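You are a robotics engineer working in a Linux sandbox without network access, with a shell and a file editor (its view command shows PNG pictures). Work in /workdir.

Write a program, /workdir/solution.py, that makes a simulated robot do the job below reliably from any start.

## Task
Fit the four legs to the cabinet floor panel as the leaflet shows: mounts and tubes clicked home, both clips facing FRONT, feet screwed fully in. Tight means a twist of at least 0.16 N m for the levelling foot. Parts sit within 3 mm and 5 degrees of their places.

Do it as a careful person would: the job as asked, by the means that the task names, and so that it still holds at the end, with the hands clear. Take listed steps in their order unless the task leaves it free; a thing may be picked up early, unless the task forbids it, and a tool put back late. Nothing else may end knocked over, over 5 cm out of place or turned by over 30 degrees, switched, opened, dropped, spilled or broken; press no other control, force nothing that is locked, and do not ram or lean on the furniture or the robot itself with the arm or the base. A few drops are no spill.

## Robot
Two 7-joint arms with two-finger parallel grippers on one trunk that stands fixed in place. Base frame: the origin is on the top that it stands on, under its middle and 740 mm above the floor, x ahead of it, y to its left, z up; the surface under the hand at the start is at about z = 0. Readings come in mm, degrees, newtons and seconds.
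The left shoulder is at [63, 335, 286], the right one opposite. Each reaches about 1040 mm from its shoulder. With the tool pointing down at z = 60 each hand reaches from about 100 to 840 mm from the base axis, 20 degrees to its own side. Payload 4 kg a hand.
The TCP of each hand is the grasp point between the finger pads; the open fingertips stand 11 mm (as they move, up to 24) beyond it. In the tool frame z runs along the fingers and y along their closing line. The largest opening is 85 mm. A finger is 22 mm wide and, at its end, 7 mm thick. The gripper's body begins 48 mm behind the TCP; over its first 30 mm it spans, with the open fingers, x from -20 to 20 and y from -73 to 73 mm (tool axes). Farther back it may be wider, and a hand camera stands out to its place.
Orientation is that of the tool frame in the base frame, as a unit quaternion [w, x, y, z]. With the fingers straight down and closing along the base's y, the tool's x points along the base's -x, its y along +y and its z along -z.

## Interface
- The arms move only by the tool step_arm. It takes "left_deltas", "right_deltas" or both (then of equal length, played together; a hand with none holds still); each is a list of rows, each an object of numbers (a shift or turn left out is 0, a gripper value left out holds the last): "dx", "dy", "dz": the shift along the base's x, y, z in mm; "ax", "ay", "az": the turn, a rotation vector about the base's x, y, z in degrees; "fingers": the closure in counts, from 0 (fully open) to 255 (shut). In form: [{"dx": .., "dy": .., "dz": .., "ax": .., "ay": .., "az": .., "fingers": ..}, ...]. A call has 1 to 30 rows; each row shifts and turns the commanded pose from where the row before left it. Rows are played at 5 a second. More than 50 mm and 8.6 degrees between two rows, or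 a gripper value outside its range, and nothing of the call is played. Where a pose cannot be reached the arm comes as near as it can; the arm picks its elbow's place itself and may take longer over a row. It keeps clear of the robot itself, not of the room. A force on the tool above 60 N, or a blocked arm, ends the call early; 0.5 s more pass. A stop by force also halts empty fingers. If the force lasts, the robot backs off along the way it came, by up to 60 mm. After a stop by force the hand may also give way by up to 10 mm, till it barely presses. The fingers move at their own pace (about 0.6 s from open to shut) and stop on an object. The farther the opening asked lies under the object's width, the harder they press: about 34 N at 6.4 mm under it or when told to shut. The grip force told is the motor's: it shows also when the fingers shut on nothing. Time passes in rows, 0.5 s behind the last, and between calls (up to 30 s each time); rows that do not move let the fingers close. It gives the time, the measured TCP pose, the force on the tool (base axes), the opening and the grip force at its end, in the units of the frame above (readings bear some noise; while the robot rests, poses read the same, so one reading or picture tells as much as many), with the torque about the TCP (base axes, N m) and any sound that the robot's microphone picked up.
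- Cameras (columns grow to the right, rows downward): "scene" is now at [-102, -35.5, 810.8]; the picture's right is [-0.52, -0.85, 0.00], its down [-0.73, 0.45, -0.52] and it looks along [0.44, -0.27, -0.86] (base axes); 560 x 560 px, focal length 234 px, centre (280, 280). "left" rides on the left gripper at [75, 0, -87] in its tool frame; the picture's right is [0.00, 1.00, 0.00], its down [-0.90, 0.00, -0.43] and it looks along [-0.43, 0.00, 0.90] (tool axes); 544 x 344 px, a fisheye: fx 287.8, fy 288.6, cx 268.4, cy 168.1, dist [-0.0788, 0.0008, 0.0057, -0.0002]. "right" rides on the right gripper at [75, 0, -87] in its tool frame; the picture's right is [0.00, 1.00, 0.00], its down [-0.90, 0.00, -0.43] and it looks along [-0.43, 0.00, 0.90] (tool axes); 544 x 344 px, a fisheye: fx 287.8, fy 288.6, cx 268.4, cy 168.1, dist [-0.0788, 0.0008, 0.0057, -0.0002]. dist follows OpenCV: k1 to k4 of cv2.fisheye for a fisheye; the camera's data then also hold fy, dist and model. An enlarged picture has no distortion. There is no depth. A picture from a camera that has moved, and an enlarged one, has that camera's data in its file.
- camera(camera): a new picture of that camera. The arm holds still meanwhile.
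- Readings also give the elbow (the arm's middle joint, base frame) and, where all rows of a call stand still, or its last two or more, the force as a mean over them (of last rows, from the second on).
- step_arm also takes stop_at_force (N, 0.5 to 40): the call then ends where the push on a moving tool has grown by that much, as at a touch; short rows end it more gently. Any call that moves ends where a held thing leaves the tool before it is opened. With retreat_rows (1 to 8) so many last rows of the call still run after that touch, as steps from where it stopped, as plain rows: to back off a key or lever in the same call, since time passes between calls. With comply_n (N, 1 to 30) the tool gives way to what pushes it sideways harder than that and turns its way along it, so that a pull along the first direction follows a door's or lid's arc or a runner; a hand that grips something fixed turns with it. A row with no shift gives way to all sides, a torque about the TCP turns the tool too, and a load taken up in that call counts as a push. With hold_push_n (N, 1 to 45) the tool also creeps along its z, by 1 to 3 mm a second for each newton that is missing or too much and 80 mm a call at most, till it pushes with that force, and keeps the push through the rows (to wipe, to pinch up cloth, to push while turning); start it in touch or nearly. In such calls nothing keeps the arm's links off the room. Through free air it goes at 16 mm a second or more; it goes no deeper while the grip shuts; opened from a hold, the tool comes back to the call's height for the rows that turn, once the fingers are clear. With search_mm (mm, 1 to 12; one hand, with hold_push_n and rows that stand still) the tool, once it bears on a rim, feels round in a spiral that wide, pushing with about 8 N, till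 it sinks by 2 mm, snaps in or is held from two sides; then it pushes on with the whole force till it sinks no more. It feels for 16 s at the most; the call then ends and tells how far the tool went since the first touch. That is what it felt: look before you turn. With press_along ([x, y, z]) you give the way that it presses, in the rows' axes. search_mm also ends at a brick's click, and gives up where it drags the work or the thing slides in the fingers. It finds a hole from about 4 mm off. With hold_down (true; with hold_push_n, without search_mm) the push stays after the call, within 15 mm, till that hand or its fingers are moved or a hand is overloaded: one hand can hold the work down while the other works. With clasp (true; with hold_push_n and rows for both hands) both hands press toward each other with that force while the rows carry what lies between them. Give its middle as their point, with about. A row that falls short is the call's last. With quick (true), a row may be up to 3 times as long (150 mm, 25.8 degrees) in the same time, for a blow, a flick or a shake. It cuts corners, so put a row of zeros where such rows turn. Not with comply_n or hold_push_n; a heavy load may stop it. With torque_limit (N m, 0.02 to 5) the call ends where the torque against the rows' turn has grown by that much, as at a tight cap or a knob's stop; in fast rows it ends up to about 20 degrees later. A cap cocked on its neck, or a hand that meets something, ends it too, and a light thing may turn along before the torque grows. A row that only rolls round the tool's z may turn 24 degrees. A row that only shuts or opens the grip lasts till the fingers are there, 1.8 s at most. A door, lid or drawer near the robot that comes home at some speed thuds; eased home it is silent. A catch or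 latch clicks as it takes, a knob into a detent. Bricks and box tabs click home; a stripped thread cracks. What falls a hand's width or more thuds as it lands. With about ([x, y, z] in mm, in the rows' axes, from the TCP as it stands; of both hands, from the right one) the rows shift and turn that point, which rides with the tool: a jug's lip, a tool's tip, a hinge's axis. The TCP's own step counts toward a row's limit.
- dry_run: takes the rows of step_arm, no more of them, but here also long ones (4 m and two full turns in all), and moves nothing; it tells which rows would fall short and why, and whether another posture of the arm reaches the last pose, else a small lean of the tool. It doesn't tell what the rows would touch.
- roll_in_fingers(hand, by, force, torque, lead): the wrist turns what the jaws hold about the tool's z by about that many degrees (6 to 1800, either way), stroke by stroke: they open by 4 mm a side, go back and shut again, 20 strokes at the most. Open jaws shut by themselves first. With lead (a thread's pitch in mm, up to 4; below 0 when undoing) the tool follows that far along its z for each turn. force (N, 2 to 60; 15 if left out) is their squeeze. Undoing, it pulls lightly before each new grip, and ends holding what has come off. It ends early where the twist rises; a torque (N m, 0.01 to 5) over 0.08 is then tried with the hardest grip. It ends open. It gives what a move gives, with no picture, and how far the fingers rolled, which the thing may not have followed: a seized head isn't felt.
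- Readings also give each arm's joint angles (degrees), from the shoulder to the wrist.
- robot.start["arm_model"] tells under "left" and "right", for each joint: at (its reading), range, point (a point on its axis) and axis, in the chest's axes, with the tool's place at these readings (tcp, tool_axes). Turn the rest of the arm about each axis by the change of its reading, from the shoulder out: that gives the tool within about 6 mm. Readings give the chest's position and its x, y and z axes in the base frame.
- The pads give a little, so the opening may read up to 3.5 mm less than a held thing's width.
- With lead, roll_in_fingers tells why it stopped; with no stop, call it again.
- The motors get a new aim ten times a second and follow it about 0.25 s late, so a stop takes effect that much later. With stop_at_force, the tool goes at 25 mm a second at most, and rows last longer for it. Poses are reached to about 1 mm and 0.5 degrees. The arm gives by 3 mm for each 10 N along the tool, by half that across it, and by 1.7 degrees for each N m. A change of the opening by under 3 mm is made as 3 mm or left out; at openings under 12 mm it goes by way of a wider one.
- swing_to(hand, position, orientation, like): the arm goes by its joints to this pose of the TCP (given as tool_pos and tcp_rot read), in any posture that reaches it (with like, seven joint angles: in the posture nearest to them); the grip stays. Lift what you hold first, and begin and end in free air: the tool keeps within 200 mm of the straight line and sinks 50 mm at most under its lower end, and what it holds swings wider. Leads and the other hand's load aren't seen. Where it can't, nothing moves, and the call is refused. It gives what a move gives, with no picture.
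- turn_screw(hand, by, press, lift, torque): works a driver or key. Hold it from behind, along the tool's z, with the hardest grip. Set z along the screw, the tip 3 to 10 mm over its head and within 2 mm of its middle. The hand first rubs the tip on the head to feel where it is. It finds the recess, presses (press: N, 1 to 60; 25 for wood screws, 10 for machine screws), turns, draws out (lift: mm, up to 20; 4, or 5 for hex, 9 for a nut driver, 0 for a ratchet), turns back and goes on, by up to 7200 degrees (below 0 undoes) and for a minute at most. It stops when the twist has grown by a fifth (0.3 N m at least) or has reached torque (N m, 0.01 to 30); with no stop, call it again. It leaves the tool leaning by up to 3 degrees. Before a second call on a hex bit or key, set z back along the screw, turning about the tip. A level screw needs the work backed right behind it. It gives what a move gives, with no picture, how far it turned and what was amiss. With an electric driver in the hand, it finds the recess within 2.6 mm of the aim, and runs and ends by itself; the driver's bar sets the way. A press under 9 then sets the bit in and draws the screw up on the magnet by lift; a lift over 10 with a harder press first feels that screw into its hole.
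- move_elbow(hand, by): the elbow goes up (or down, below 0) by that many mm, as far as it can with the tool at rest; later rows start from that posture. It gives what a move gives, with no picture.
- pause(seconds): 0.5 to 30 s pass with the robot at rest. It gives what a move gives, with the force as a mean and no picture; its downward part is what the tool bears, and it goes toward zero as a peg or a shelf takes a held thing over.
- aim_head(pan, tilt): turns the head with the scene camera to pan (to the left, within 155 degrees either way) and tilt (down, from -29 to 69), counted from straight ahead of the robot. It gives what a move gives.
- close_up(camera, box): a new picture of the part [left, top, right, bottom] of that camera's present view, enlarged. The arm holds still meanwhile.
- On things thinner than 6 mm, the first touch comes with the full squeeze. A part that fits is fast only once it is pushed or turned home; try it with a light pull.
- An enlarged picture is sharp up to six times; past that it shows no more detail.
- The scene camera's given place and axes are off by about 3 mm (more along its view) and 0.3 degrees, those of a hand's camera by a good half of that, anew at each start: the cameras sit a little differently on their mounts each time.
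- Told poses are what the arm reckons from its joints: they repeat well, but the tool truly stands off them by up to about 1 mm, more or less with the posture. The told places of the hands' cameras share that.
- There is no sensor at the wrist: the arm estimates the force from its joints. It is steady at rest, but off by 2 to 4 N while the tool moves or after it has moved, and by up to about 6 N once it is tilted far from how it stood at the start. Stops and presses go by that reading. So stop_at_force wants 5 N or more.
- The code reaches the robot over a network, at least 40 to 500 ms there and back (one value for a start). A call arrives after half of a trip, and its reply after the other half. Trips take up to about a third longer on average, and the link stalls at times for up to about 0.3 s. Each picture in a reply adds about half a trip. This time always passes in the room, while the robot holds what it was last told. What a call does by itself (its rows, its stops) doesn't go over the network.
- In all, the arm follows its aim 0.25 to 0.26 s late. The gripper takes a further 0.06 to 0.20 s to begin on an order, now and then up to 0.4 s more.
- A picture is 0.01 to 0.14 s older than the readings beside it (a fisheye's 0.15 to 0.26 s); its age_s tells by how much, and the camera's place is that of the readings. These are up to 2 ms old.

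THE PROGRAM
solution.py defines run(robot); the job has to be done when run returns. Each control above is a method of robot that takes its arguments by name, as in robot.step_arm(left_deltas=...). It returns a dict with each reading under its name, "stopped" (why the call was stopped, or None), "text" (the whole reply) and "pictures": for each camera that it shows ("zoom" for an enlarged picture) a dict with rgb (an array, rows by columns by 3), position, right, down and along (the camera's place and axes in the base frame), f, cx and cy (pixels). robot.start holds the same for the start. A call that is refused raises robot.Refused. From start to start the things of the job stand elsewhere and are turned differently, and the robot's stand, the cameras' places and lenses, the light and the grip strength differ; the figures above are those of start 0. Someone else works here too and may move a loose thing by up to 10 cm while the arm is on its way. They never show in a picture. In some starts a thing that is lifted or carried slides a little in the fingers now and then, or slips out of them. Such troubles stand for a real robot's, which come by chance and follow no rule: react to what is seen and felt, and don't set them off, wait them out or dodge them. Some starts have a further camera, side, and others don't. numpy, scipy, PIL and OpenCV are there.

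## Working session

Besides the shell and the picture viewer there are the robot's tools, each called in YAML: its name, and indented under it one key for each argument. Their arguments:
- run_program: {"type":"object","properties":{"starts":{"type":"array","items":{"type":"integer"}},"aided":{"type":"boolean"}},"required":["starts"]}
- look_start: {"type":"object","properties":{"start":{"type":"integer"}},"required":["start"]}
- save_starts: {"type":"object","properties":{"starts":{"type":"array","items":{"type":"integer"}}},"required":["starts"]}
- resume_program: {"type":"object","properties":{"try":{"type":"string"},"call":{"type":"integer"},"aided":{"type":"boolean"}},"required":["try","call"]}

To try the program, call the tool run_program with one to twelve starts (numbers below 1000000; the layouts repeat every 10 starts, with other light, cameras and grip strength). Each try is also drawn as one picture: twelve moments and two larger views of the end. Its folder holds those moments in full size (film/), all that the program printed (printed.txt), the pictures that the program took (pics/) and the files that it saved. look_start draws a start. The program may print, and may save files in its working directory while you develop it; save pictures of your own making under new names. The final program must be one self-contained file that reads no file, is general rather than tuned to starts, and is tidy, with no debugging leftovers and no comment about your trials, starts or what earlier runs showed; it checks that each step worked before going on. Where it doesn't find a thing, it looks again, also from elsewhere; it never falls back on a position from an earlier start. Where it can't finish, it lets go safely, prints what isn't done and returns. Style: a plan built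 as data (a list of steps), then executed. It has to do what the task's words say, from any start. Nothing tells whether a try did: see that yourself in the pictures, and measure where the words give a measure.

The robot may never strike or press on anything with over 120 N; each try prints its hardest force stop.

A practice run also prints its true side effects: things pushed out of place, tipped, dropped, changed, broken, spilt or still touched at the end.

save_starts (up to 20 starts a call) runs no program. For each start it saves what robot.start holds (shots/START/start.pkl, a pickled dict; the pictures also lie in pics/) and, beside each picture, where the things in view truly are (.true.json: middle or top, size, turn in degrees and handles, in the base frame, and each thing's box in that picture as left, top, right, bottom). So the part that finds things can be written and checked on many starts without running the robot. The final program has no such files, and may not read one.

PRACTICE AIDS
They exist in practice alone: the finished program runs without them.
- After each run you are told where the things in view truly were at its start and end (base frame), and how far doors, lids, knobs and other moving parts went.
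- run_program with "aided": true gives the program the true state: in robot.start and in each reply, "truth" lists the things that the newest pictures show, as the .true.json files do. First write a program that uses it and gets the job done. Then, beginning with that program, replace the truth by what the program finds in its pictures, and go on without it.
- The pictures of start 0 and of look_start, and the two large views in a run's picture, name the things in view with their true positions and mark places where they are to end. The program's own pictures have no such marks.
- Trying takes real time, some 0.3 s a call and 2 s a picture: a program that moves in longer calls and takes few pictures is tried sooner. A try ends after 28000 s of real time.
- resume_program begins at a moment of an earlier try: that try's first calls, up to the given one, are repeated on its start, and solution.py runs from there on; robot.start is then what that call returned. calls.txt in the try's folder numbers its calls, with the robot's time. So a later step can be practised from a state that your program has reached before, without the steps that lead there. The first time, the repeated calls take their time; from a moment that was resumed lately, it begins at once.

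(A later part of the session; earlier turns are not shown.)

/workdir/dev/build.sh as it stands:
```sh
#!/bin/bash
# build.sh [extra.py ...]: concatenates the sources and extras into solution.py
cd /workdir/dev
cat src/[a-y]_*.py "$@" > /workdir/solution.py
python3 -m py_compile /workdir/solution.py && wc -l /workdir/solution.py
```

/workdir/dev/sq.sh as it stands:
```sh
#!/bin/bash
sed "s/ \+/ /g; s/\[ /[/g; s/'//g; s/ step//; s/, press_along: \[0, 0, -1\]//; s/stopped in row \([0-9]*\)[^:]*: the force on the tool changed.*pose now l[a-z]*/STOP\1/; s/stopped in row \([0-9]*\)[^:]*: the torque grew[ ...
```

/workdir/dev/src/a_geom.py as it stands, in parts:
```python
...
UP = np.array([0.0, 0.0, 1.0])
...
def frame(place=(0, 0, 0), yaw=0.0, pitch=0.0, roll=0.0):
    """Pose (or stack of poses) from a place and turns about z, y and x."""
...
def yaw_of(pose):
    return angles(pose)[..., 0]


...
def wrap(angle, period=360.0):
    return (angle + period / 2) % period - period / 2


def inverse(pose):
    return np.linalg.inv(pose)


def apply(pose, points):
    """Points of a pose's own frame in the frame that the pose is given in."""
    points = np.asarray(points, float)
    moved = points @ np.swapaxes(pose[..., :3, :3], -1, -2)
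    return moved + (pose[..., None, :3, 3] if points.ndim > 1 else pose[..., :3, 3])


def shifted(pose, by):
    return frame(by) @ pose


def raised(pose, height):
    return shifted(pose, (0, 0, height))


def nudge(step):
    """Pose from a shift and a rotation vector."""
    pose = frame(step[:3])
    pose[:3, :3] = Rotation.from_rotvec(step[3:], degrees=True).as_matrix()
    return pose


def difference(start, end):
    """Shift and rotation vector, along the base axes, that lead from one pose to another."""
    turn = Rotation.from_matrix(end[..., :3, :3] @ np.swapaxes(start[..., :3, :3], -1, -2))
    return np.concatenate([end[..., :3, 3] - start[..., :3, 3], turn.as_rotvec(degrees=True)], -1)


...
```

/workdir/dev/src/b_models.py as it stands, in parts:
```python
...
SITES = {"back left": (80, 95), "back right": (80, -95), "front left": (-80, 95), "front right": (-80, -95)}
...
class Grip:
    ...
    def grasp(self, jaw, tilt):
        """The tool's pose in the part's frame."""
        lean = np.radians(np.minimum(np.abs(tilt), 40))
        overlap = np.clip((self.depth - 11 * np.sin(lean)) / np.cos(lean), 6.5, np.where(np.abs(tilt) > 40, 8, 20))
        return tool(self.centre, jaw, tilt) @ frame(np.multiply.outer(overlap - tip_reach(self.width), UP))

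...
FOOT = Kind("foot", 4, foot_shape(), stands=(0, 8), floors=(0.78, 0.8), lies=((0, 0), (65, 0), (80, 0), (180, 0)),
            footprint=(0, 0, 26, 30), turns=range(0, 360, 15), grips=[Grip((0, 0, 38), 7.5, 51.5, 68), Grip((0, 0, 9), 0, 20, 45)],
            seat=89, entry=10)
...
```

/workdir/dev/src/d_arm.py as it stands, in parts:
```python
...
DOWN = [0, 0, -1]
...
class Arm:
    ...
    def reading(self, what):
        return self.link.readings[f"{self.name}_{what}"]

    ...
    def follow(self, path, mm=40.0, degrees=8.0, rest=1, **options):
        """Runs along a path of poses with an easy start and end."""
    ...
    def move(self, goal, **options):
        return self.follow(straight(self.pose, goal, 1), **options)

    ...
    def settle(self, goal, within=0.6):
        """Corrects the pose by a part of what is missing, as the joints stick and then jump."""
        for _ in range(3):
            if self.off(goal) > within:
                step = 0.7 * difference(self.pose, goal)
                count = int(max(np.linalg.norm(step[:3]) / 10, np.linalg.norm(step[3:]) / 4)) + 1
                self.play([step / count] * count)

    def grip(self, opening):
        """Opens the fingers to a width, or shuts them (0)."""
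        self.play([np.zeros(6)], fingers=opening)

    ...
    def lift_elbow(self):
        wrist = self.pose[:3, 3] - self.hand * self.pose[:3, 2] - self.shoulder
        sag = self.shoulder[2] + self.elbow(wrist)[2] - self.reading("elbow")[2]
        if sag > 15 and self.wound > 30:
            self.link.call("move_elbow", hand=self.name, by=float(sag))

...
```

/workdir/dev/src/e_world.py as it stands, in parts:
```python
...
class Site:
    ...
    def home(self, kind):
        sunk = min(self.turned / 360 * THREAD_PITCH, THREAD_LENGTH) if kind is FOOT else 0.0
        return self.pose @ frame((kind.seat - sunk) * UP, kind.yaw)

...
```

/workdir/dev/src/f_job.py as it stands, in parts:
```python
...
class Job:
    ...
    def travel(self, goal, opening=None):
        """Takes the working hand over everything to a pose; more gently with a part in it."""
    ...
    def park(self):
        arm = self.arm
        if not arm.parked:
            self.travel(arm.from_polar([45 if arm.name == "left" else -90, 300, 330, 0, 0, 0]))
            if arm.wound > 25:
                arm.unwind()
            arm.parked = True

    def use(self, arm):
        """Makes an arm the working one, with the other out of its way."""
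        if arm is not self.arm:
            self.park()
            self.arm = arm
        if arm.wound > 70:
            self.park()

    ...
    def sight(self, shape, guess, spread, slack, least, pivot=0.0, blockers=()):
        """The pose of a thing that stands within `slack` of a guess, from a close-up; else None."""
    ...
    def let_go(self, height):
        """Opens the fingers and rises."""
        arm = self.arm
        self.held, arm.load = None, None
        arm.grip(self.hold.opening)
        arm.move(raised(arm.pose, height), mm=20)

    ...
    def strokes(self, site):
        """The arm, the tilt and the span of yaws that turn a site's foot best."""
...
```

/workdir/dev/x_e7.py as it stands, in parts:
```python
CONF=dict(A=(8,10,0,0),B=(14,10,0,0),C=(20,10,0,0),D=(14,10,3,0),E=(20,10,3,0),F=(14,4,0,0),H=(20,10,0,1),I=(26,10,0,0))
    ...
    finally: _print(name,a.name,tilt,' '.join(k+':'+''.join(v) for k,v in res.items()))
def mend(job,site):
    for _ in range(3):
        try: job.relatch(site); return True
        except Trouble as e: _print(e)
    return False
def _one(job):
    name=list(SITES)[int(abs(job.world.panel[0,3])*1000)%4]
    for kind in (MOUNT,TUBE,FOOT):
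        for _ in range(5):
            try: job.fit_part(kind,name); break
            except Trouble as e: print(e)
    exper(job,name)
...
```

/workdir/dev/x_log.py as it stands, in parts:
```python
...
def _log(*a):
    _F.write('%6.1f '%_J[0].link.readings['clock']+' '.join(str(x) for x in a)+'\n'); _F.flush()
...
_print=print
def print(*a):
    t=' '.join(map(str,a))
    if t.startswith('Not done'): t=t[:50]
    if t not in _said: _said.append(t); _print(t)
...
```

```bash
cd /workdir/dev && for s in 1 9 6; do echo == $s; grep -m1 -A1 "strokes (" /workdir/runs/037_start$s/log.txt | ./sq.sh 200; grep "sight \[" /workdir/runs/037_start$s/log.txt | sed -n 3,7p | ./sq.sh 200;  grep EXP /workdir/runs/037_start$s/log.txt | head -8 | ./sq.sh 200; done; grep -A42 -m1 "strokes (" /workdir/runs/037_start1/log.txt | ./sq.sh 230
```

```text
== 1
 182.3 strokes (right, 0.0, -112.0, 138.0) 
 186.6 #90 r 18 [293.7 -276. 199.9 138.1 -0. 0. ] F [1.1 -0.9 0.6] T [0.2, 0.21, -0.08] w 68.9 J 8 0 -4 129 0 51 125 ount(295,-275,28)-90/0 tube(295,-275,73)0/0 foot(295,-275,131)119/0
 123.4 sight [238.9 -411.5 10.1 5.5 0. -0. ] d [-6.3 1.4 0.1 -0. 0. 0. ] s 0.90 n 250
 136.0 sight [294.4 -276.5 18.6 89.7 0. 0. ] d [0.1 -0.7 -0.4 -0. 0. -0.2] s 0.93 n 230
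 161.9 sight [123. -469.1 0. 0. 0. -0. ] d [1.9 1.5 0. -0. 0. 0. ] s 0.92 n 161
 174.7 sight [294.4 -275.9 28.4 -0.3 -0. 0. ] d [-0. 0.6 0.4 0. -0. -0. ] s 0.85 n 250
 186.6 sight [294.9 -275.7 108.1 -0.3 0.1 0.3] d [0.5 0.2 0.1 0.3 0.1 0. ] s 0.93 n 147
 200.8 EXP I s None [0.1 1. -3.4 0.4 0.3 -0.2] [0.4 -1.2 -0.9]
 243.7 EXP I g None [0. -0.7 2.4 -0.6 0.5 -0.2] [-0.1 -1.3 -0.5]
 293.9 EXP F s None [-0.4 0.9 -1.5 0.2 0.6 -0.1] [-0.2 -1.3 0.2]
 344.8 EXP F s None [-0.1 -1.1 4.4 -0.4 0.3 0.1] [-0.1 0. 0.4]
 386.1 EXP B s None [-0.4 1.2 -1.7 0. 0.8 0.2] [-0.3 -1.2 0.3]
 431.0 EXP B s None [-0.3 -0.3 2.5 -0.5 0.4 -0. ] [-0.4 -0.6 -0.6]
 472.3 EXP D g None [0. -0.6 -1.7 -0.5 1.4 0. ] [-0.3 -1.3 0. ]
 517.4 EXP D g None [-1.4 1.6 3.8 -0.7 1. 0.2] [-1. -0.7 -0.7]
== 9
 197.3 strokes (right, 0.0, -136.0, 114.0) 
 203.2 #95 r 26 [355.9 -385. 199.4 114.7 -0. 0.2] F [1.5 1.4 -0.4] T [-0.26, 0.28, -0.01] w 68.2 J -26 8 -17 120 3 52 121 ount(355,-385,28)-90/0 tube(355,-385,73)0/0 foot(355,-385,131)-171/0
 132.4 sight [230. -702.2 10.5 0.2 0. -0. ] d [-1.7 0.7 0.5 -0. 0. 0. ] s 0.77 n 250
 146.7 sight [355.7 -384.8 20.2 90.2 -0. 0. ] d [0.4 0.6 1.2 0. 0. 0.1] s 0.86 n 217
 172.2 sight [30.7 -772.8 0.6 -0.1 0. -0. ] d [-1. 1. 0.6 -0. -0. -0. ] s 0.93 n 147
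 188.8 sight [355.5 -385.1 29.5 0.2 0. -0. ] d [-0.2 -0.3 1.5 -0. 0. -0. ] s 0.70 n 250
 203.2 sight [355.2 -384.7 108.7 0.2 0.2 0.1] d [-0.3 0.3 0.7 0.1 0.2 0. ] s 0.93 n 147
 218.0 EXP C - None [-0.1 -0.6 -2.2 0.1 0.2 -0.2] [-0.5 1.1 -1.1]
 231.5 EXP C - None [0.6 -0.4 0.5 -0.4 0.1 0.3] [0.9 1.3 -0.3]
 246.6 EXP H - None [0. -0.5 -5.2 -0.1 0. 0.2] [-0.7 0.4 -2.2]
 262.3 EXP H - None [0.6 -0.6 0.3 0. -0.1 0.1] [-0.8 2.2 -1.4]
 275.9 EXP I - None [0.7 -0.1 -9.9 -0.3 -0.2 -0.2] [0.9 1.5 0.3]
 289.3 EXP I - None [1. -0.3 -0.6 0.1 -0.2 -0.4] [1.3 1.8 -0.1]
 302.8 EXP B - None [0.4 -0.3 -4.4 -0.1 0. 0. ] [0.4 0.6 -0.3]
 315.8 EXP B - None [0.7 -0.1 0.9 0.1 -0.2 -0.3] [0.8 1.4 -0.5]
== 6
 228.4 strokes (right, 0.0, -112.0, 138.0) 
 233.1 #103 r 19 [295.9 -274.8 198.9 138.1 -0. 0. ] F [-0.4 1.2 -1.2] T [-0.09, -0.09, 0.05] w 68.8 J -12 0 -25 128 0 50 125 ount(295,-275,28)-90/0 tube(295,-275,73)-89/0 foot(295,-275,131)-135/0
 158.4 sight [255.7 -399.7 10.3 2.1 -0. 0. ] d [0.7 -0.9 0.3 0. -0. 0. ] s 0.90 n 250
 172.0 sight [295.6 -275. 19.3 90.2 0. 0. ] d [0.4 0.2 0.3 -0. 0. 0.2] s 0.95 n 242
 201.2 sight [77.4 -453.9 0.4 -0. 0. 0. ] d [-3.8 1.5 0.4 0. 0. -0. ] s 0.91 n 168
 215.8 sight [295.6 -274.8 28.6 0.2 -0. -0. ] d [0.1 0.1 0.6 -0. -0. 0. ] s 0.85 n 250
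 233.1 sight [295. -274.8 108.4 0.2 0.1 0.2] d [-0.7 0.1 0.4 0.2 0.1 -0. ] s 0.93 n 147
 251.9 EXP H - None [0.4 0.1 -4.8 0.1 -0.2 0.2] [-0.5 0.9 -0.8]
 268.9 EXP H - None [0.3 0.5 0.2 -0.3 0.2 0.2] [-0.5 0.2 -0.1]
 283.4 EXP A - None [0.4 -0.3 -3.1 0.1 -0.3 0.1] [-0.4 0.3 -0.7]
 294.4 EXP A - None [0.2 0.4 2.6 -0.1 -0.3 0. ] [-1.2 0.8 -1. ]
 305.6 EXP E - None [0.5 -0.4 -3.1 0.3 -0.5 -0. ] [0.7 1.1 -0.7]
 319.8 EXP E - None [0.2 -0.4 1.6 0.7 -2.2 0. ] [-0.6 0.6 -1.3]
 334.6 EXP D - None [0.6 -0.1 -4.6 -0.2 -0.4 0.2] [-0.7 1.6 -0.7]
 348.9 EXP D - None [0.4 -0.2 1.8 1.3 -1.3 -0.1] [0.2 1.1 -0.5]
 182.3 strokes (right, 0.0, -112.0, 138.0) 
 186.6 #90 r 18 [293.7 -276. 199.9 138.1 -0. 0. ] F [1.1 -0.9 0.6] T [0.2, 0.21, -0.08] w 68.9 J 8 0 -4 129 0 51 125 ount(295,-275,28)-90/0 tube(295,-275,73)0/0 foot(295,-275,131)119/0
 186.6 sight [294.9 -275.7 108.1 -0.3 0.1 0.3] d [0.5 0.2 0.1 0.3 0.1 0. ] s 0.93 n 147
 188.1 #92 r 3 [295.9 -276.2 199.8 138.1 -0.3 -0.4] F [-0.1 0. 0.1] T [0.03, 0.04, -0.08] w 68.9 J 7 0 -4 129 0 50 126 ount(295,-275,28)-90/0 tube(295,-275,73)0/0 foot(295,-275,131)119/0
 189.9 #93 r 6 [295.8 -275.7 159.2 138.1 0.2 -0.4] F [-0.5 -0.7 1.1] T [0.08, -0.15, 0.01] w 68.9 J 8 4 -4 134 0 40 124 ount(295,-275,28)-90/0 tube(295,-275,73)0/0 foot(295,-275,131)119/0
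 191.6 #94 r 1 [295.5 -276. 159.6 138.1 0.2 -0.4] F [-0.1 -1.6 1.1] T [0.17, -0.1, -0.02] w 51.4 J 8 4 -4 134 0 40 124 ount(295,-275,28)-90/0 tube(295,-275,73)0/0 foot(295,-275,131)119/0
 198.9 #95 r 27 {hold_push: 26} [295.9 -274.9 156.1 -112.1 0.6 -0.3] F [-6.6 0.9 25.2] T [0.19, 0.34, 0.05] w 51.4 J 30 4 19 135 -3 40 -120 heard: pop ount(296,-275,28)-91/0 tube(296,-275,73)-1/0 foot(296,-275,128)-131/0
 200.8 #96 r 1 [296.2 -274.7 157.6 -112.1 0.6 -0.3] F [0.4 -1.2 -0.9] T [0.11, 0.07, 0.02] w 67.9 J 30 4 19 134 -3 40 -120 ount(296,-275,29)-90/0 tube(296,-275,74)0/0 foot(296,-275,129)-131/0
 200.8 EXP I s None [0.1 1. -3.4 0.4 0.3 -0.2] [0.4 -1.2 -0.9]
 201.6 #97 r 1 [296.2 -274.7 157.7 -112.1 0.7 -0.2] F [0.4 -1.1 -0.9] T [0.1, 0.05, 0.04] w 67.9 J 30 4 19 134 -3 40 -120 ount(296,-275,29)-90/0 tube(296,-275,74)0/0 foot(296,-275,129)-131/0
 203.2 #98 r 5 [296. -275.4 187.7 -112. 0.5 0.2] F [1. -1.1 -0.7] T [0.09, 0.17, -0.15] w 67.9 J 31 0 19 131 0 47 -123 ount(296,-275,29)-90/0 tube(296,-275,74)0/0 foot(296,-275,129)-131/0
 204.3 #99 r 1 [296. -275.5 187.5 -112. 0.5 0.2] F [0.9 -1.1 -0.7] T [0.09, 0.16, -0.16] w 56.0 J 31 0 19 131 0 47 -123 ount(296,-275,29)-90/0 tube(296,-275,74)0/0 foot(296,-275,129)-131/0
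 208.7 #100 r 19 [366. -257.2 191.6 14.5 35.1 -0. ] F [-0.8 1.2 0.1] T [-0.21, 0.0, 0.12] w 56.0 J 13 34 0 91 0 88 0 
 213.8 #101 r 20 {stop_at_f: 8} [304.6 -274.5 99.9 14.4 35.1 -0.1] F [0.7 -0.3 1.9] T [0.16, 0.1, -0.05] w 56.0 J 12 38 0 109 1 67 0 ount(296,-275,29)-90/0 tube(296,-275,74)0/0 foot(296,-275,129)-131/0
 214.6 #102 r 1 [305. -273.3 100.8 15.1 35.1 0.1] F [0.3 -0.6 1.4] T [0.13, 0.05, -0.08] w 56.0 J 13 37 0 109 1 68 0 ount(296,-275,29)-90/0 tube(296,-275,74)0/0 foot(296,-275,129)-131/0
 215.8 #103 r 1 [304.7 -273.6 100.7 15. 35.2 0. ] F [0.2 0.1 2.6] T [0.14, 0.09, -0.09] w 33.6 J 13 38 0 109 1 68 0 ount(295,-275,30)-90/2 tube(294,-276,75)0/2 foot(293,-277,130)-129/2
 217.4 #104 r 5 {hold_push: 12.0} [305.2 -273.3 99.9 14.9 35.7 -0.1] F [0.4 0.4 12.2] T [-0.1, 0.32, -0.08] w 33.6 J 13 38 0 108 1 68 0 ount(296,-275,29)-90/1 tube(295,-276,74)0/1 foot(294,-276,129)-129/1
 219.0 #105 r 5 {hold_push: 21.0} [305.5 -273.4 99.4 14.8 35.8 -0. ] F [0.2 -0.5 20.5] T [-0.04, 0.34, -0.03] w 33.6 J 13 38 0 108 1 68 0 ount(296,-275,29)-90/1 tube(295,-276,74)0/1 foot(294,-276,128)-129/1
 220.6 #106 r 5 {hold_push: 25.5} [306.6 -272.9 98.3 14.9 36.4 -0.1] F [3.5 0.1 23.8] T [-0.24, 1.07, -0.17] w 33.6 J 13 39 0 107 1 69 0 heard: snap ount(296,-275,28)-90/0 tube(295,-275,73)0/0 foot(295,-275,128)-129/0
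 221.8 #107 r 3 {hold_push: 2} [305.9 -273.1 98.8 14.9 36.4 -0.1] F [4.4 0. 2.2] T [-0.19, 1.17, -0.23] w 33.6 J 13 39 0 108 1 69 0 ount(295,-275,28)-90/0 tube(295,-275,73)0/0 foot(295,-275,128)-129/0
 223.0 #108 r 1 [304.4 -273.8 97.9 14.7 35.1 -0.3] F [0.8 -0.4 0.2] T [-0.12, 0.19, -0.05] w 56.0 J 13 38 0 109 1 67 0 ount(295,-275,28)-90/0 tube(295,-275,73)0/0 foot(295,-275,128)-129/0
 226.0 #109 r 12 [366.1 -257.2 190.7 15. 34.7 0.1] F [-0.3 -1.4 0.6] T [0.09, 0.0, 0.06] w 56.0 J 13 34 0 92 0 88 0 
 227.0 #110 r 1 [365.7 -257.3 191.5 15. 34.7 0.1] F [-0.7 -0.6 1. ] T [0.0, -0.17, 0.14] w 67.9 J 13 34 0 92 0 88 0 
 231.4 #111 r 19 [295.9 -276.3 196.9 -112.4 0.6 0.3] F [0.3 0.7 -1. ] T [-0.17, -0.01, -0.02] w 67.9 J 28 -1 16 130 0 49 -124 ount(295,-275,28)-90/0 tube(295,-275,73)0/0 foot(295,-275,128)-129/0
 233.2 #112 r 6 [295.5 -275.7 155.9 -111.8 0.4 0.2] F [0.2 0.1 2. ] T [-0.08, 0.05, 0.16] w 67.9 J 27 4 16 135 -2 40 -121 ount(295,-275,28)-90/0 tube(295,-275,73)0/0 foot(295,-275,128)-129/0
 234.9 #113 r 1 [295.3 -275.6 156.3 -111.8 0.4 0.2] F [-0.5 0.8 0.6] T [-0.12, -0.04, 0.14] w 51.4 J 27 4 16 135 -2 40 -121 heard: pop ount(295,-276,28)-90/0 tube(295,-276,73)0/0 foot(296,-276,128)-129/0
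 242.3 #114 r 27 {hold_push: 26} [295.8 -276.6 159.1 138.1 0. 0.4] F [-5.9 -3.2 25.4] T [-0.23, 0.39, 0.05] w 52.1 J 1 5 -12 133 2 41 123 ount(295,-276,28)-90/0 tube(295,-276,73)2/0 foot(295,-276,130)121/0
 243.7 #115 r 1 [295.8 -276.5 159.1 138.1 0. 0.4] F [-0.1 -1.3 -0.5] T [0.19, 0.07, 0.08] w 67.9 J 1 5 -12 133 2 41 122 ount(295,-276,28)-90/0 tube(295,-276,73)2/0 foot(295,-276,130)121/0
 243.7 EXP I g None [0. -0.7 2.4 -0.6 0.5 -0.2] [-0.1 -1.3 -0.5]
 244.5 #116 r 1 [295.9 -276.5 159.2 138.1 0. 0.4] F [0. -1.3 -0.5] T [0.19, 0.08, 0.07] w 67.9 J 1 5 -12 133 2 41 122 ount(295,-276,28)-90/0 tube(295,-276,73)2/0 foot(295,-276,130)121/0
 246.1 #117 r 5 [295.9 -276.3 189.9 138.5 -0. -0.4] F [-0.6 0.1 -1.3] T [-0.01, -0.07, -0.13] w 67.9 J 0 0 -12 130 0 48 126 ount(295,-276,28)-90/0 tube(295,-276,73)2/0 foot(295,-276,130)121/0
 247.2 #118 r 1 [295.8 -276.2 189.8 138.5 -0. -0.4] F [-0.7 0. -1.4] T [-0.01, -0.08, -0.16] w 56.0 J 0 1 -12 130 0 48 126 ount(295,-276,28)-90/0 tube(295,-276,73)2/0 foot(295,-276,130)121/0
 251.6 #119 r 19 [365.4 -257.1 191.3 14.5 34.9 -0.4] F [-0.3 -0.8 0. ] T [0.04, 0.08, -0.03] w 56.0 J 18 34 7 92 -1 88 4 
 256.8 #120 r 20 {stop_at_f: 8} [304.4 -274.2 100. 15.1 35.2 0.6] F [-0.1 -0.6 1.4] T [0.04, -0.03, -0.09] w 56.0 J 17 37 6 109 -2 67 5 ount(295,-276,28)-90/0 tube(295,-276,73)2/0 foot(295,-276,130)121/0
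 257.6 #121 r 1 [304.8 -273.2 100.7 14.3 35. -0.1] F [0.4 -0.9 1.3] T [0.02, -0.05, -0.1] w 56.0 J 17 37 6 109 -2 67 4 ount(295,-276,28)-90/0 tube(295,-276,73)2/0 foot(295,-276,130)121/0
 259.2 #122 r 1 [304.7 -273.5 101. 14.3 35.1 -0.1] F [0.5 -1.1 2.5] T [0.04, -0.05, -0.12] w 33.2 J 17 37 6 109 -2 68 4 ount(295,-276,30)-90/1 tube(294,-276,75)2/1 foot(293,-276,132)121/1
 260.8 #123 r 5 {hold_push: 12.0} [305.3 -273.2 100.3 14.3 35.5 -0.3] F [0.3 -0.6 11.9] T [-0.12, 0.19, -0.06] w 33.2 J 17 38 6 108 -2 68 4 ount(295,-276,29)-90/1 tube(294,-276,74)2/1 foot(293,-276,132)121/1
 262.4 #124 r 5 {hold_push: 21.0} [305.5 -273.4 99.9 14.3 35.6 -0.1] F [-0.5 -1. 20.7] T [-0.02, 0.17, -0.06] w 33.2 J 17 38 6 108 -2 68 4 ount(295,-276,29)-90/1 tube(294,-276,74)2/1 foot(294,-276,131)121/1
 264.0 #125 r 5 {hold_push: 25.5} [306.3 -273.3 99.1 14.3 35.5 -0.1] F [0.5 -0.3 25.5] T [-0.06, 0.17, -0.05] w 33.2 J 17 38 6 108 -2 68 4 heard: snap ount(295,-276,28)-90/0 tube(295,-276,73)2/0 foot(295,-276,131)121/0
 265.2 #126 r 3 {hold_push: 2} [306.2 -273.3 99.1 14.3 35.5 -0.1] F [2.2 0.3 1.4] T [-0.1, 0.16, -0.06] w 33.2 J 17 38 6 108 -2 68 4 ount(295,-276,28)-90/0 tube(295,-276,73)2/0 foot(295,-276,131)121/0
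 266.2 #127 r 1 [304.6 -273.8 99.3 14.3 34.8 0. ] F [0. -0.3 0.4] T [0.02, -0.02, -0.06] w 56.0 J 17 37 6 109 -2 67 4 ount(295,-276,28)-90/0 tube(295,-276,73)2/0 foot(295,-276,131)121/0
 269.2 #128 r 12 [366. -257.6 191.1 14.7 35.1 -0.1] F [-1.3 -1. -0.7] T [-0.04, 0.04, -0.24] w 56.0 J 17 34 6 92 -1 88 3 
 270.2 #129 r 1 [366. -257.6 191.1 14.7 35.1 -0.1] F [-1.3 -1. -0.8] T [-0.05, 0.05, -0.23] w 67.9 J 17 34 6 92 -1 88 3 
```

```bash
cd /workdir/runs && for d in 031_start2*; do awk -v d=$d '/=====/{t=$3" "$4" "$5" "$6" "$7} /heard: .*pop/{print d, t, $2,$3,$4,$5,$6,$7,$8,$9}' $d/log.txt; done | cut -c1-150; for s in 0 2 6 3; do echo == $s; grep "EXP" 037_start$s/log.txt | awk '{printf "%s%s ", $3,$4} END{print ""}'; done; for s in 0 1 2 3 5 6 9; do echo -n "s$s: "; grep -m2 "heard: snap" 037_start$s/log.txt | /workdir/dev/sq.sh 250 | sed 's/ w .*heard//' ; done
```

```text
031_start21 screw the back right foot #341 step r 27 {'hold_push': 8, 'torque_li': 0.45}
031_start21 screw the front left foot #490 step r 27 {'hold_push': 8, 'torque_li': 0.45}
031_start21 screw the front right foot #654 step r 30 {'hold_push': 8, 'torque_li': 0.3}
031_start22 set the back right foot #345 step l 4 {'stop_at_f': 8} [ 453.8
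031_start24 screw the back left foot #264 step r 27 {'hold_push': 8, 'torque_li': 0.45}
031_start27 screw the back right foot #413 step r 30 {'hold_push': 8, 'torque_li': 0.3}
031_start27 screw the front left foot #447 step r 27 {'hold_push': 8, 'torque_li': 0.45}
031_start29 slide the front left clip #207 step r 5 {'hold_push': 12, 'search_mm': 2.5}
031_start29 set the back left foot #242 step r 1 [ 354.7 -385.3 161.7
031_start29 screw the front right foot #489 step r 27 {'hold_push': 8, 'torque_li': 0.45}
== 0
As As Hs Hs Es E- Bs Bs Cs C- Is I- Ds Ds Fs Fs As As Ds Ds Hs Hp E- Eg Bs Bg Cs Cg Is 
== 2
Hs Hs Fs Fs A- A- Cs C- D- D- Es E- Is I- B- B- Is I- F- Fs Cs C- A- As Hs H- E- E- B- Bs Ds D- D- D- Bs B- H- H- E- E- A- A- Cs C- F- Fs Is I- A- As D- Ds C- C- H- H- Is I- B- Bs Fs Fs E- E- 
== 6
H- H- A- A- E- E- D- D- F- F- C- C- B- B- I- I- C- C- E- E- A- A- D- D- H- H- B- B- F- F- I- I- F- F- B- B- D- D- H- H- E- E- I- I- A- A- C- Cs Is I- D- Ds Es E- H- Hs As A- Fs F- Bs B- Cs Cs 
== 3
H- Hp B- B- C- C- A- A- F- F- E- E- D- D- I- I- H- H- E- E- A- A- I- I- F- F- D- D- C- C- B- B- I- I- A- A- C- C- H- H- E- E- D- D- F- F- B- B- F- F- H- H- C- C- B- B- I- I- E- E- D- D- A- A- 
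s0:  121.4 #54 r 5 {hold_push: 29.4} [250.6 -424.8 55.7 -0.1 22.7 0.1] F [-1.5 -1.6 29.1] T [-0.07, 0.37, 0.18]: snap ount(245,-425,28)-90/0
 158.3 #75 r 5 {hold_push: 21.0} [246.7 -427.1 106.8 -45. 21.7 -0. ] F [2.1 2.3 19. ] T [-0.19, 0.48, 0.15]: snap tube(245,-425,73)-90/0 ount(245,-425,28)-90/0
s1:  114.7 #52 r 5 {hold_push: 29.4} [298.1 -275.1 50.9 -0. 14. -0.4] F [-2.6 -1. 30.6] T [-0.09, 0.1, 0.1]: snap ount(295,-275,28)-90/0
 146.6 #71 r 5 {hold_push: 21.0} [297.7 -273.2 105.1 44.8 21.9 0.1] F [-2.2 0.5 19.5] T [-0.15, 0.09, 0.06]: snap ount(295,-275,28)-90/0 tube(295,-275,73)0/0
s2:  112.4 #47 r 5 {hold_push: 29.4} [453.4 -174.8 50.2 -0.1 -6.5 0. ] F [-6.7 -1.9 28.5] T [-0.42, 0.36, -0.09]: snap ount(455,-175,28)-90/0
 143.8 #66 r 5 {hold_push: 21.0} [454.9 -174.8 102.9 45.2 -0.5 -0.1] F [-5.8 -1.5 20.9] T [-0.21, 0.19, 0.03]: snap ount(455,-175,28)-90/0 tube(456,-175,73)-90/0
s3:  113.2 #55 r 5 {hold_push: 16.8} [405.3 -135. 49.2 -0.1 0.5 -0.2] F [-6.2 -2.3 16.7] T [0.02, -0.19, -0.02]: snap ount(405,-135,28)-90/0
 147.1 #75 r 5 {hold_push: 21.0} [405.7 -134.4 105.1 44.2 -0.1 -0. ] F [-5.7 0.2 20.7] T [-0.43, -0.28, 0.02]: snap ount(405,-135,28)-90/0 tube(405,-135,73)-90/0
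s5:  105.1 #50 r 5 {hold_push: 29.4} [405.8 -35.6 48. -30.4 0.7 0. ] F [-5.9 -6. 28.2] T [-0.08, 0.05, 0.09]: snap ount(405,-35,28)-90/0
 138.7 #70 r 5 {hold_push: 21.0} [405.3 -34.8 104. 44.6 -0.4 0.1] F [-5.4 -6.5 20.2] T [0.22, 0.0, 0.09]: snap tube(405,-35,73)-90/0 ount(405,-35,28)-90/0
s6:  148.4 #62 r 5 {hold_push: 29.4} [298.9 -275. 50.3 0.2 14.4 0.1] F [-1.1 -0.7 29.2] T [0.09, 0.34, 0.07]: snap ount(295,-275,28)-90/0
 184.7 #81 r 5 {hold_push: 21.0} [298.3 -277.8 105.6 -45. 22.1 -0.2] F [0.8 0.6 22.3] T [-0.09, 0.46, 0.16]: snap ount(295,-275,28)-90/0 tube(295,-275,73)-89/0
s9:  122.6 #55 r 5 {hold_push: 29.4} [359.1 -388.9 51.4 -44.8 22.4 -0.1] F [-2.9 1.4 29.5] T [-0.06, 0.37, 0.11]: snap ount(355,-385,28)-90/0
 158.4 #75 r 5 {hold_push: 21.0} [355.6 -385.1 103.6 -44.6 -0.4 -0.4] F [-4.7 2.1 20.8] T [-0.18, 0.23, -0.11]: snap ount(355,-385,28)-90/0 tube(355,-385,73)0/0
```

```bash
cd /workdir/dev && python3 - <<'E'
s=open('x_e7.py').read()
a=s.index('def mend')
new='''CONF=dict(A=(8,240,0,0),B=(8,60,0,0),C=(0,60,0,0),D=(8,60,49,0),E=(8,60,0,90),F=(8,40,49,0),G=(14,60,49,0))
def exper(job,name):
    site=job.world.sites[name]; L=job.link
    arm,tilt,low,high=job.strokes(site); a=arm
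    rng=np.random.default_rng(int(abs(site.pose[0,3])*1000))
    site.turned=0
    def path(first,last,off): 
        p=site.home(FOOT)@FOOT.grip.grasp(np.linspace(first,last,2+int(abs(last-first)/4)),tilt)
        c=frame(p[0,:3,3]); return c@nudge(off)@inverse(c)@p
    job.use(arm); job.hold=FOOT.grip
    job.travel(raised(path(0,0,np.zeros(6))[0],40),68)
    pose=job.sight(FOOT.shape,site.home(FOOT),[2,2,3,1,1,0.01],6,0.45,FOOT.top)
    site.pose=shifted(site.pose,(apply(pose,FOOT.top*UP)-site.pose[:3,3])*[1,1,0])
    res={k:[] for k in CONF}; away=True
    try:
     for rep in range(4):
      u,v=rng.uniform(0,6.28,2); off=np.r_[0.8*np.cos(u),0.8*np.sin(u),0,0.4*np.cos(v),0.4*np.sin(v),0]
      _log('OFF',off)
      for k in rng.permutation(list(CONF)):
        pre,span,shut,mid=CONF[k]
        mid=(low+high)/2 if span>200 else mid*np.sign(low+high)
        for way in (1,-1):
          first,last=mid+way*span/2,mid-way*span/2
          n=len(L.sounds); ph=''; t0=L.readings['clock']
          def mark(c):
                nonlocal ph
                if not ph and 'pop' in L.sounds[n:]: ph=c
          for _ in range(max(1,120//span)):
            p=path(first,first,off)[0]
            if a.wound>70: job.let_go(40); job.park(); away=True
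            if away: job.travel(raised(p,40),68); a.move(p,mm=10); away=False
            else: a.follow(path(mid+wrap(yaw_of(a.pose)-yaw_of(site.pose)-mid),first,off),degrees=20) if 0 else a.follow(np.concatenate([[a.pose],path(mid+wrap(yaw_of(a.pose)-yaw_of(site.pose)-mid),first,off)]),degrees=8)
            a.lift_elbow(); a.settle(p)
            a.grip(shut); mark('g')
            y=yaw_of(a.pose)-yaw_of(site.pose)
            o=dict(hold_push_n=pre,press_along=DOWN) if pre else {}
            pp=path(y,y+last-first,off); pp[:,2,3]-=np.linspace(0,(first-last)/90,len(pp))
            st=a.follow(pp,mm=10,degrees=10,**o); mark('s')
            err=difference(pp[-1],a.pose)
            site.turned+=first-last
            a.grip(60); mark('r')
            if ph: break
          _log('EXP',k,ph or '-',st,err,np.array(a.reading('ft_force')),'%.0f'%(L.readings['clock']-t0))
          res[k].append(ph or ('!' if st else '.'))
          if L.latches<job.world.latches:
                job.let_go(40); away=True
                if not mend(job,site): return
                job.use(arm)
    finally: _print(name,a.name,tilt,' '.join(k+':'+''.join(v) for k,v in res.items()))
'''
s=new+s[a:].replace("list(SITES)[int(abs(job.world.panel[0,3])*1000)%4]","['back right','front right'][int(job.world.panel[0,3]>350)]").replace("except Trouble as e: _print(e)","except Trouble as e: print(e)")
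open('x_e7.py','w').write(s)
E
./build.sh x_log.py x_e7.py
```

```text
1779 /workdir/solution.py
```

run_program:
  starts: [0,1,2,3,6,7,8]
  aided: true

```text
start 0: the program ran to its end; ended at 715 s after 411 calls; force stops 0; side effects: none; picture: runs/038_start0/film.png
truly, at the start (base frame, mm): toe kick clip middle [449.0, -89.0, 14.0], turned -73.0 degrees; toe kick clip middle [540.0, -42.0, 14.0], turned -130.0 degrees; leg mount middle [299.0, -49.0, 28.0], turned 25.0 degrees; leg tube middle [439.0, -572.0, 55.0], turned -91.0 degrees; levelling foot middle [570.0, -625.0, 22.0], turned -86.0 degrees; leg mount middle [266.0, 24.0, 28.0], turned 25.0 degrees; leg tube middle [359.0, -570.0, 55.0], turned -91.0 degrees; levelling foot middle [20.0, -577.0, 22.0], turned 55.0 degrees; leg mount middle [195.0, -96.0, 28.0], turned 25.0 degrees; leg tube middle [279.0, -569.0, 55.0], turned -91.0 degrees; levelling foot middle [277.0, -649.0, 30.0], turned -91.0 degrees; leg mount middle [162.0, -24.0, 28.0], turned 25.0 degrees; leg tube middle [199.0, -567.0, 55.0], turned -91.0 degrees; levelling foot middle [108.0, -489.0, 22.0], turned -23.0 degrees; drilled block middle [318.0, -609.0, 15.0], turned -91.0 degrees; cup hinge middle [481.0, 188.0, 42.0], turned -93.0 degrees
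truly, at the end (base frame, mm): toe kick clip middle [449.0, -89.0, 14.0], turned -73.0 degrees; toe kick clip middle [540.0, -42.0, 14.0], turned -130.0 degrees; leg mount middle [403.0, -424.0, 28.0], turned -90.0 degrees; leg tube middle [439.0, -572.0, 55.0], turned -91.0 degrees; levelling foot middle [570.0, -625.0, 22.0], turned -86.0 degrees; leg mount middle [266.0, 24.0, 28.0], turned 25.0 degrees; leg tube middle [403.0, -424.0, 73.0], turned -90.0 degrees; levelling foot middle [20.0, -577.0, 22.0], turned 55.0 degrees; leg mount middle [195.0, -96.0, 28.0], turned 25.0 degrees; leg tube middle [279.0, -569.0, 55.0], turned -91.0 degrees; levelling foot middle [403.0, -424.0, 130.0], turned -109.0 degrees; leg mount middle [162.0, -24.0, 28.0], turned 25.0 degrees; leg tube middle [199.0, -567.0, 55.0], turned -91.0 degrees; levelling foot middle [108.0, -489.0, 22.0], turned -23.0 degrees; drilled block middle [318.0, -609.0, 15.0], turned -91.0 degrees; cabinet floor panel middle [319.0, -329.0, 10.0], turned -90.0 degrees
the right arm was stopped on its way: out of reach
back right right 0 A:.... B:.... C:.... D:.... E:..s F:.... G:....
All four legs are fitted.
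sim 715 real 346 calls 411 ssp

start 1: the program ran to its end; ended at 1625 s after 951 calls; force stops 0; side effects: none; picture: runs/038_start1/film.png
truly, at the start (base frame, mm): toe kick clip middle [443.0, 50.0, 14.0], turned -88.0 degrees; toe kick clip middle [567.0, 95.0, 14.0], turned -99.0 degrees; leg mount middle [338.0, 97.0, 28.0], turned 32.0 degrees; leg tube middle [479.0, -389.0, 55.0], turned -85.0 degrees; levelling foot middle [568.0, -456.0, 22.0], turned 107.0 degrees; leg mount middle [296.0, 165.0, 28.0], turned 32.0 degrees; leg tube middle [399.0, -397.0, 55.0], turned -85.0 degrees; levelling foot middle [407.0, -476.0, 30.0], turned -85.0 degrees; leg mount middle [241.0, 37.0, 28.0], turned 32.0 degrees; leg tube middle [320.0, -404.0, 55.0], turned -85.0 degrees; levelling foot middle [327.0, -484.0, 30.0], turned -85.0 degrees; leg mount middle [199.0, 106.0, 28.0], turned 32.0 degrees; leg tube middle [240.0, -412.0, 55.0], turned -85.0 degrees; levelling foot middle [124.0, -470.0, 22.0], turned 44.0 degrees; cabinet floor panel middle [370.0, -180.0, 10.0], turned -90.0 degrees; drilled block middle [363.0, -440.0, 15.0], turned -85.0 degrees
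truly, at the end (base frame, mm): toe kick clip middle [443.0, 50.0, 14.0], turned -88.0 degrees; toe kick clip middle [567.0, 95.0, 14.0], turned -99.0 degrees; leg mount middle [338.0, 97.0, 28.0], turned 32.0 degrees; leg tube middle [479.0, -389.0, 55.0], turned -85.0 degrees; levelling foot middle [568.0, -456.0, 22.0], turned 107.0 degrees; leg mount middle [296.0, 165.0, 28.0], turned 32.0 degrees; leg tube middle [399.0, -397.0, 55.0], turned -85.0 degrees; levelling foot middle [407.0, -476.0, 30.0], turned -85.0 degrees; leg mount middle [241.0, 37.0, 28.0], turned 32.0 degrees; leg tube middle [320.0, -404.0, 55.0], turned -85.0 degrees; levelling foot middle [327.0, -484.0, 30.0], turned -85.0 degrees; leg mount middle [294.0, -275.0, 28.0], turned -90.0 degrees; leg tube middle [294.0, -275.0, 73.0], turned 0.0 degrees; levelling foot middle [294.0, -275.0, 128.0], turned 115.0 degrees; cabinet floor panel middle [369.0, -180.0, 10.0], turned -90.0 degrees; drilled block middle [363.0, -440.0, 15.0], turned -85.0 degrees
the fingers missed the foot
the leg is not latched
front right right 0 A:..sgss.s B:.....s.s C:s..gsg.s D:!.gs!... E:..sgs..s F:....s!.! G:........
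All four legs are fitted.
sim 1625 real 708 calls 951 sspspspspspspspspspspspspspspspspspspspspsps

start 2: the program ran to its end; ended at 1572 s after 923 calls; force stops 0; side effects: none; picture: runs/038_start2/film.png
truly, at the start (base frame, mm): toe kick clip middle [474.0, 140.0, 14.0], turned -79.0 degrees; toe kick clip middle [538.0, 238.0, 14.0], turned -77.0 degrees; leg mount middle [376.0, 174.0, 28.0], turned -2.0 degrees; leg tube middle [456.0, -325.0, 55.0], turned -96.0 degrees; levelling foot middle [589.0, -360.0, 22.0], turned 108.0 degrees; leg mount middle [379.0, 254.0, 28.0], turned -2.0 degrees; leg tube middle [377.0, -316.0, 55.0], turned -96.0 degrees; levelling foot middle [368.0, -396.0, 30.0], turned -96.0 degrees; leg mount middle [262.0, 178.0, 28.0], turned -2.0 degrees; leg tube middle [297.0, -308.0, 55.0], turned -96.0 degrees; levelling foot middle [289.0, -387.0, 30.0], turned -96.0 degrees; leg mount middle [265.0, 258.0, 28.0], turned -2.0 degrees; leg tube middle [218.0, -300.0, 55.0], turned -96.0 degrees; levelling foot middle [209.0, -379.0, 30.0], turned -96.0 degrees; leaflet middle [642.0, -33.0, 133.0], turned -91.0 degrees; cabinet floor panel middle [370.0, -80.0, 10.0], turned -90.0 degrees
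truly, at the end (base frame, mm): toe kick clip middle [474.0, 140.0, 14.0], turned -79.0 degrees; toe kick clip middle [538.0, 238.0, 14.0], turned -77.0 degrees; leg mount middle [376.0, 174.0, 28.0], turned -2.0 degrees; leg tube middle [456.0, -325.0, 55.0], turned -96.0 degrees; levelling foot middle [589.0, -360.0, 22.0], turned 108.0 degrees; leg mount middle [379.0, 254.0, 28.0], turned -2.0 degrees; leg tube middle [377.0, -316.0, 55.0], turned -96.0 degrees; levelling foot middle [368.0, -396.0, 30.0], turned -96.0 degrees; leg mount middle [294.0, -176.0, 28.0], turned -90.0 degrees; leg tube middle [297.0, -308.0, 55.0], turned -96.0 degrees; levelling foot middle [289.0, -387.0, 30.0], turned -96.0 degrees; leg mount middle [265.0, 258.0, 28.0], turned -2.0 degrees; leg tube middle [294.0, -176.0, 73.0], turned -88.0 degrees; levelling foot middle [294.0, -176.0, 130.0], turned -82.0 degrees; cabinet floor panel middle [369.0, -81.0, 10.0], turned -90.0 degrees; drilled block middle [333.0, -352.0, 15.0], turned -96.0 degrees
front right left 0 A:..ssssss B:.......s C:...s.s.. D:....s... E:.....sgg F:........ G:....s...
All four legs are fitted.
sim 1572 real 700 calls 923 sspspspspspspspspspspspspspsps

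start 3: the program ran to its end; ended at 1205 s after 774 calls; force stops 0; side effects: none; picture: runs/038_start3/film.png
truly, at the start (base frame, mm): toe kick clip middle [368.0, 25.0, 14.0], turned -92.0 degrees; toe kick clip middle [479.0, 79.0, 14.0], turned -83.0 degrees; leg mount middle [260.0, 24.0, 28.0], turned 14.0 degrees; leg tube middle [439.0, -442.0, 55.0], turned -88.0 degrees; levelling foot middle [118.0, -430.0, 22.0], turned 83.0 degrees; leg mount middle [240.0, 102.0, 28.0], turned 14.0 degrees; leg tube middle [359.0, -445.0, 55.0], turned -88.0 degrees; levelling foot middle [571.0, -541.0, 22.0], turned 175.0 degrees; leg mount middle [149.0, -4.0, 28.0], turned 14.0 degrees; leg tube middle [279.0, -448.0, 55.0], turned -88.0 degrees; levelling foot middle [99.0, -525.0, 22.0], turned 123.0 degrees; leg mount middle [129.0, 73.0, 28.0], turned 14.0 degrees; leg tube middle [199.0, -450.0, 55.0], turned -88.0 degrees; levelling foot middle [425.0, -565.0, 22.0], turned -26.0 degrees; drilled block middle [320.0, -486.0, 15.0], turned -88.0 degrees; drilled board middle [195.0, 49.0, 10.0], turned -76.0 degrees
truly, at the end (base frame, mm): toe kick clip middle [368.0, 25.0, 14.0], turned -92.0 degrees; toe kick clip middle [479.0, 79.0, 14.0], turned -83.0 degrees; leg mount middle [260.0, 24.0, 28.0], turned 14.0 degrees; leg tube middle [407.0, -324.0, 73.0], turned -90.0 degrees; levelling foot middle [118.0, -430.0, 22.0], turned 83.0 degrees; leg mount middle [240.0, 102.0, 28.0], turned 14.0 degrees; leg tube middle [359.0, -445.0, 55.0], turned -88.0 degrees; levelling foot middle [571.0, -541.0, 22.0], turned 175.0 degrees; leg mount middle [149.0, -4.0, 28.0], turned 14.0 degrees; leg tube middle [279.0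, -448.0, 55.0], turned -88.0 degrees; levelling foot middle [99.0, -525.0, 22.0], turned 123.0 degrees; leg mount middle [407.0, -324.0, 28.0], turned -90.0 degrees; leg tube middle [199.0, -450.0, 55.0], turned -88.0 degrees; levelling foot middle [407.0, -324.0, 130.0], turned 5.0 degrees; cabinet floor panel middle [321.0, -230.0, 10.0], turned -90.0 degrees; leaflet middle [604.0, -230.0, 133.0], turned -90.0 degrees
back right right 0 A:........ B:........ C:........ D:........ E:s....... F:........ G:........
All four legs are fitted.
sim 1205 real 568 calls 774 ssps

start 6: the program ran to its end; ended at 2090 s after 1043 calls; force stops 0; side effects: none; picture: runs/038_start6/film.png
truly, at the start (base frame, mm): toe kick clip middle [469.0, 60.0, 14.0], turned -80.0 degrees; toe kick clip middle [498.0, 155.0, 14.0], turned -118.0 degrees; leg mount middle [357.0, 103.0, 28.0], turned 19.0 degrees; leg tube middle [495.0, -390.0, 55.0], turned -88.0 degrees; levelling foot middle [548.0, -471.0, 22.0], turned 100.0 degrees; leg mount middle [331.0, 178.0, 28.0], turned 19.0 degrees; leg tube middle [415.0, -393.0, 55.0], turned -88.0 degrees; levelling foot middle [418.0, -473.0, 30.0], turned -88.0 degrees; leg mount middle [249.0, 65.0, 28.0], turned 19.0 degrees; leg tube middle [335.0, -396.0, 55.0], turned -88.0 degrees; levelling foot middle [338.0, -476.0, 30.0], turned -88.0 degrees; leg mount middle [223.0, 141.0, 28.0], turned 19.0 degrees; leg tube middle [255.0, -399.0, 55.0], turned -88.0 degrees; levelling foot middle [77.0, -453.0, 22.0], turned 134.0 degrees; leaflet middle [650.0, -187.0, 133.0], turned -90.0 degrees; drilled block middle [377.0, -435.0, 15.0], turned -88.0 degrees
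truly, at the end (base frame, mm): toe kick clip middle [469.0, 60.0, 14.0], turned -80.0 degrees; toe kick clip middle [498.0, 155.0, 14.0], turned -118.0 degrees; leg mount middle [357.0, 103.0, 28.0], turned 19.0 degrees; leg tube middle [495.0, -390.0, 55.0], turned -88.0 degrees; levelling foot middle [548.0, -471.0, 22.0], turned 100.0 degrees; leg mount middle [331.0, 178.0, 28.0], turned 19.0 degrees; leg tube middle [415.0, -393.0, 55.0], turned -88.0 degrees; levelling foot middle [418.0, -473.0, 30.0], turned -88.0 degrees; leg mount middle [249.0, 65.0, 28.0], turned 19.0 degrees; leg tube middle [335.0, -396.0, 55.0], turned -88.0 degrees; levelling foot middle [338.0, -476.0, 30.0], turned -88.0 degrees; leg mount middle [295.0, -275.0, 28.0], turned -90.0 degrees; leg tube middle [295.0, -275.0, 73.0], turned -90.0 degrees; levelling foot middle [295.0, -275.0, 130.0], turned -143.0 degrees; cabinet floor panel middle [370.0, -180.0, 10.0], turned -90.0 degrees; drilled block middle [377.0, -435.0, 15.0], turned -88.0 degrees
the leg is not latched
front right right 0 A:sgsssssg B:..ss.... C:.g...g.. D:s...s... E:s.s.s.gs F:.....gg. G:.....ggs
All four legs are fitted.
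sim 2090 real 839 calls 1043 sspspspspspspspspspspspspspspspspspspspspspspspspspspspspsps

start 7: the program ran to its end; ended at 1747 s after 866 calls; force stops 0; side effects: none; picture: runs/038_start7/film.png
truly, at the start (base frame, mm): toe kick clip middle [452.0, -99.0, 14.0], turned -72.0 degrees; toe kick clip middle [459.0, -4.0, 14.0], turned -116.0 degrees; leg mount middle [345.0, -85.0, 28.0], turned 2.0 degrees; leg tube middle [449.0, -555.0, 55.0], turned -93.0 degrees; levelling foot middle [556.0, -594.0, 22.0], turned -124.0 degrees; leg mount middle [342.0, -5.0, 28.0], turned 2.0 degrees; leg tube middle [369.0, -551.0, 55.0], turned -93.0 degrees; levelling foot middle [58.0, -569.0, 22.0], turned -65.0 degrees; leg mount middle [231.0, -90.0, 28.0], turned 2.0 degrees; leg tube middle [289.0, -547.0, 55.0], turned -93.0 degrees; levelling foot middle [119.0, -655.0, 22.0], turned -158.0 degrees; leg mount middle [228.0, -10.0, 28.0], turned 2.0 degrees; leg tube middle [209.0, -543.0, 55.0], turned -93.0 degrees; levelling foot middle [79.0, -463.0, 22.0], turned 180.0 degrees; drilled block middle [327.0, -589.0, 15.0], turned -93.0 degrees; drilled board middle [286.0, -47.0, 10.0], turned -88.0 degrees
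truly, at the end (base frame, mm): toe kick clip middle [452.0, -99.0, 14.0], turned -72.0 degrees; toe kick clip middle [459.0, -4.0, 14.0], turned -116.0 degrees; leg mount middle [345.0, -85.0, 28.0], turned 2.0 degrees; leg tube middle [406.0, -425.0, 73.0], turned -90.0 degrees; levelling foot middle [556.0, -594.0, 22.0], turned -124.0 degrees; leg mount middle [406.0, -425.0, 28.0], turned -90.0 degrees; leg tube middle [369.0, -551.0, 55.0], turned -93.0 degrees; levelling foot middle [58.0, -569.0, 22.0], turned -65.0 degrees; leg mount middle [231.0, -90.0, 28.0], turned 2.0 degrees; leg tube middle [289.0, -547.0, 55.0], turned -93.0 degrees; levelling foot middle [406.0, -425.0, 131.0], turned -40.0 degrees; leg mount middle [228.0, -10.0, 28.0], turned 2.0 degrees; leg tube middle [209.0, -543.0, 55.0], turned -93.0 degrees; levelling foot middle [79.0, -463.0, 22.0], turned 180.0 degrees; cabinet floor panel middle [321.0, -330.0, 10.0], turned -90.0 degrees; leaflet middle [597.0, -315.0, 133.0], turned -89.0 degrees
the leg is not latched
back right right 0 A:...sss.s B:......s. C:........ D:........ E:....ss.. F:........ G:s....!!.
All four legs are fitted.
sim 1747 real 735 calls 866 sspspspspspspspspspspspsps

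start 8: the program ran to its end; ended at 1517 s after 913 calls; force stops 0; side effects: none; picture: runs/038_start8/film.png
truly, at the start (base frame, mm): toe kick clip middle [433.0, 50.0, 14.0], turned -98.0 degrees; toe kick clip middle [592.0, 126.0, 14.0], turned -73.0 degrees; leg mount middle [312.0, 75.0, 28.0], turned 4.0 degrees; leg tube middle [490.0, -402.0, 55.0], turned -90.0 degrees; levelling foot middle [580.0, -506.0, 22.0], turned 127.0 degrees; leg mount middle [306.0, 155.0, 28.0], turned 4.0 degrees; leg tube middle [410.0, -402.0, 55.0], turned -90.0 degrees; levelling foot middle [410.0, -482.0, 30.0], turned -90.0 degrees; leg mount middle [198.0, 67.0, 28.0], turned 4.0 degrees; leg tube middle [330.0, -402.0, 55.0], turned -90.0 degrees; levelling foot middle [330.0, -482.0, 30.0], turned -90.0 degrees; leg mount middle [192.0, 147.0, 28.0], turned 4.0 degrees; leg tube middle [250.0, -401.0, 55.0], turned -90.0 degrees; levelling foot middle [168.0, -418.0, 22.0], turned -164.0 degrees; leaflet middle [654.0, -180.0, 133.0], turned -90.0 degrees; drilled block middle [370.0, -442.0, 15.0], turned -90.0 degrees
truly, at the end (base frame, mm): toe kick clip middle [433.0, 50.0, 14.0], turned -98.0 degrees; toe kick clip middle [592.0, 126.0, 14.0], turned -73.0 degrees; leg mount middle [312.0, 75.0, 28.0], turned 4.0 degrees; leg tube middle [490.0, -402.0, 55.0], turned -90.0 degrees; levelling foot middle [580.0, -506.0, 22.0], turned 127.0 degrees; leg mount middle [294.0, -275.0, 28.0], turned -89.0 degrees; leg tube middle [410.0, -402.0, 55.0], turned -90.0 degrees; levelling foot middle [410.0, -482.0, 30.0], turned -90.0 degrees; leg mount middle [198.0, 67.0, 28.0], turned 4.0 degrees; leg tube middle [330.0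, -402.0, 55.0], turned -90.0 degrees; levelling foot middle [330.0, -482.0, 30.0], turned -90.0 degrees; leg mount middle [192.0, 147.0, 28.0], turned 4.0 degrees; leg tube middle [294.0, -275.0, 73.0], turned -88.0 degrees; levelling foot middle [294.0, -275.0, 130.0], turned 65.0 degrees; cabinet floor panel middle [369.0, -180.0, 10.0], turned -90.0 degrees; drilled block middle [370.0, -442.0, 15.0], turned -90.0 degrees
the foot was not where it had been seen
front right right 0 A:s....g.. B:s..ss... C:..s.sss. D:........ E:..s..s.s F:.......! G:......s.
All four legs are fitted.
sim 1517 real 689 calls 913 sspspspspspspspspspspspspsps
```

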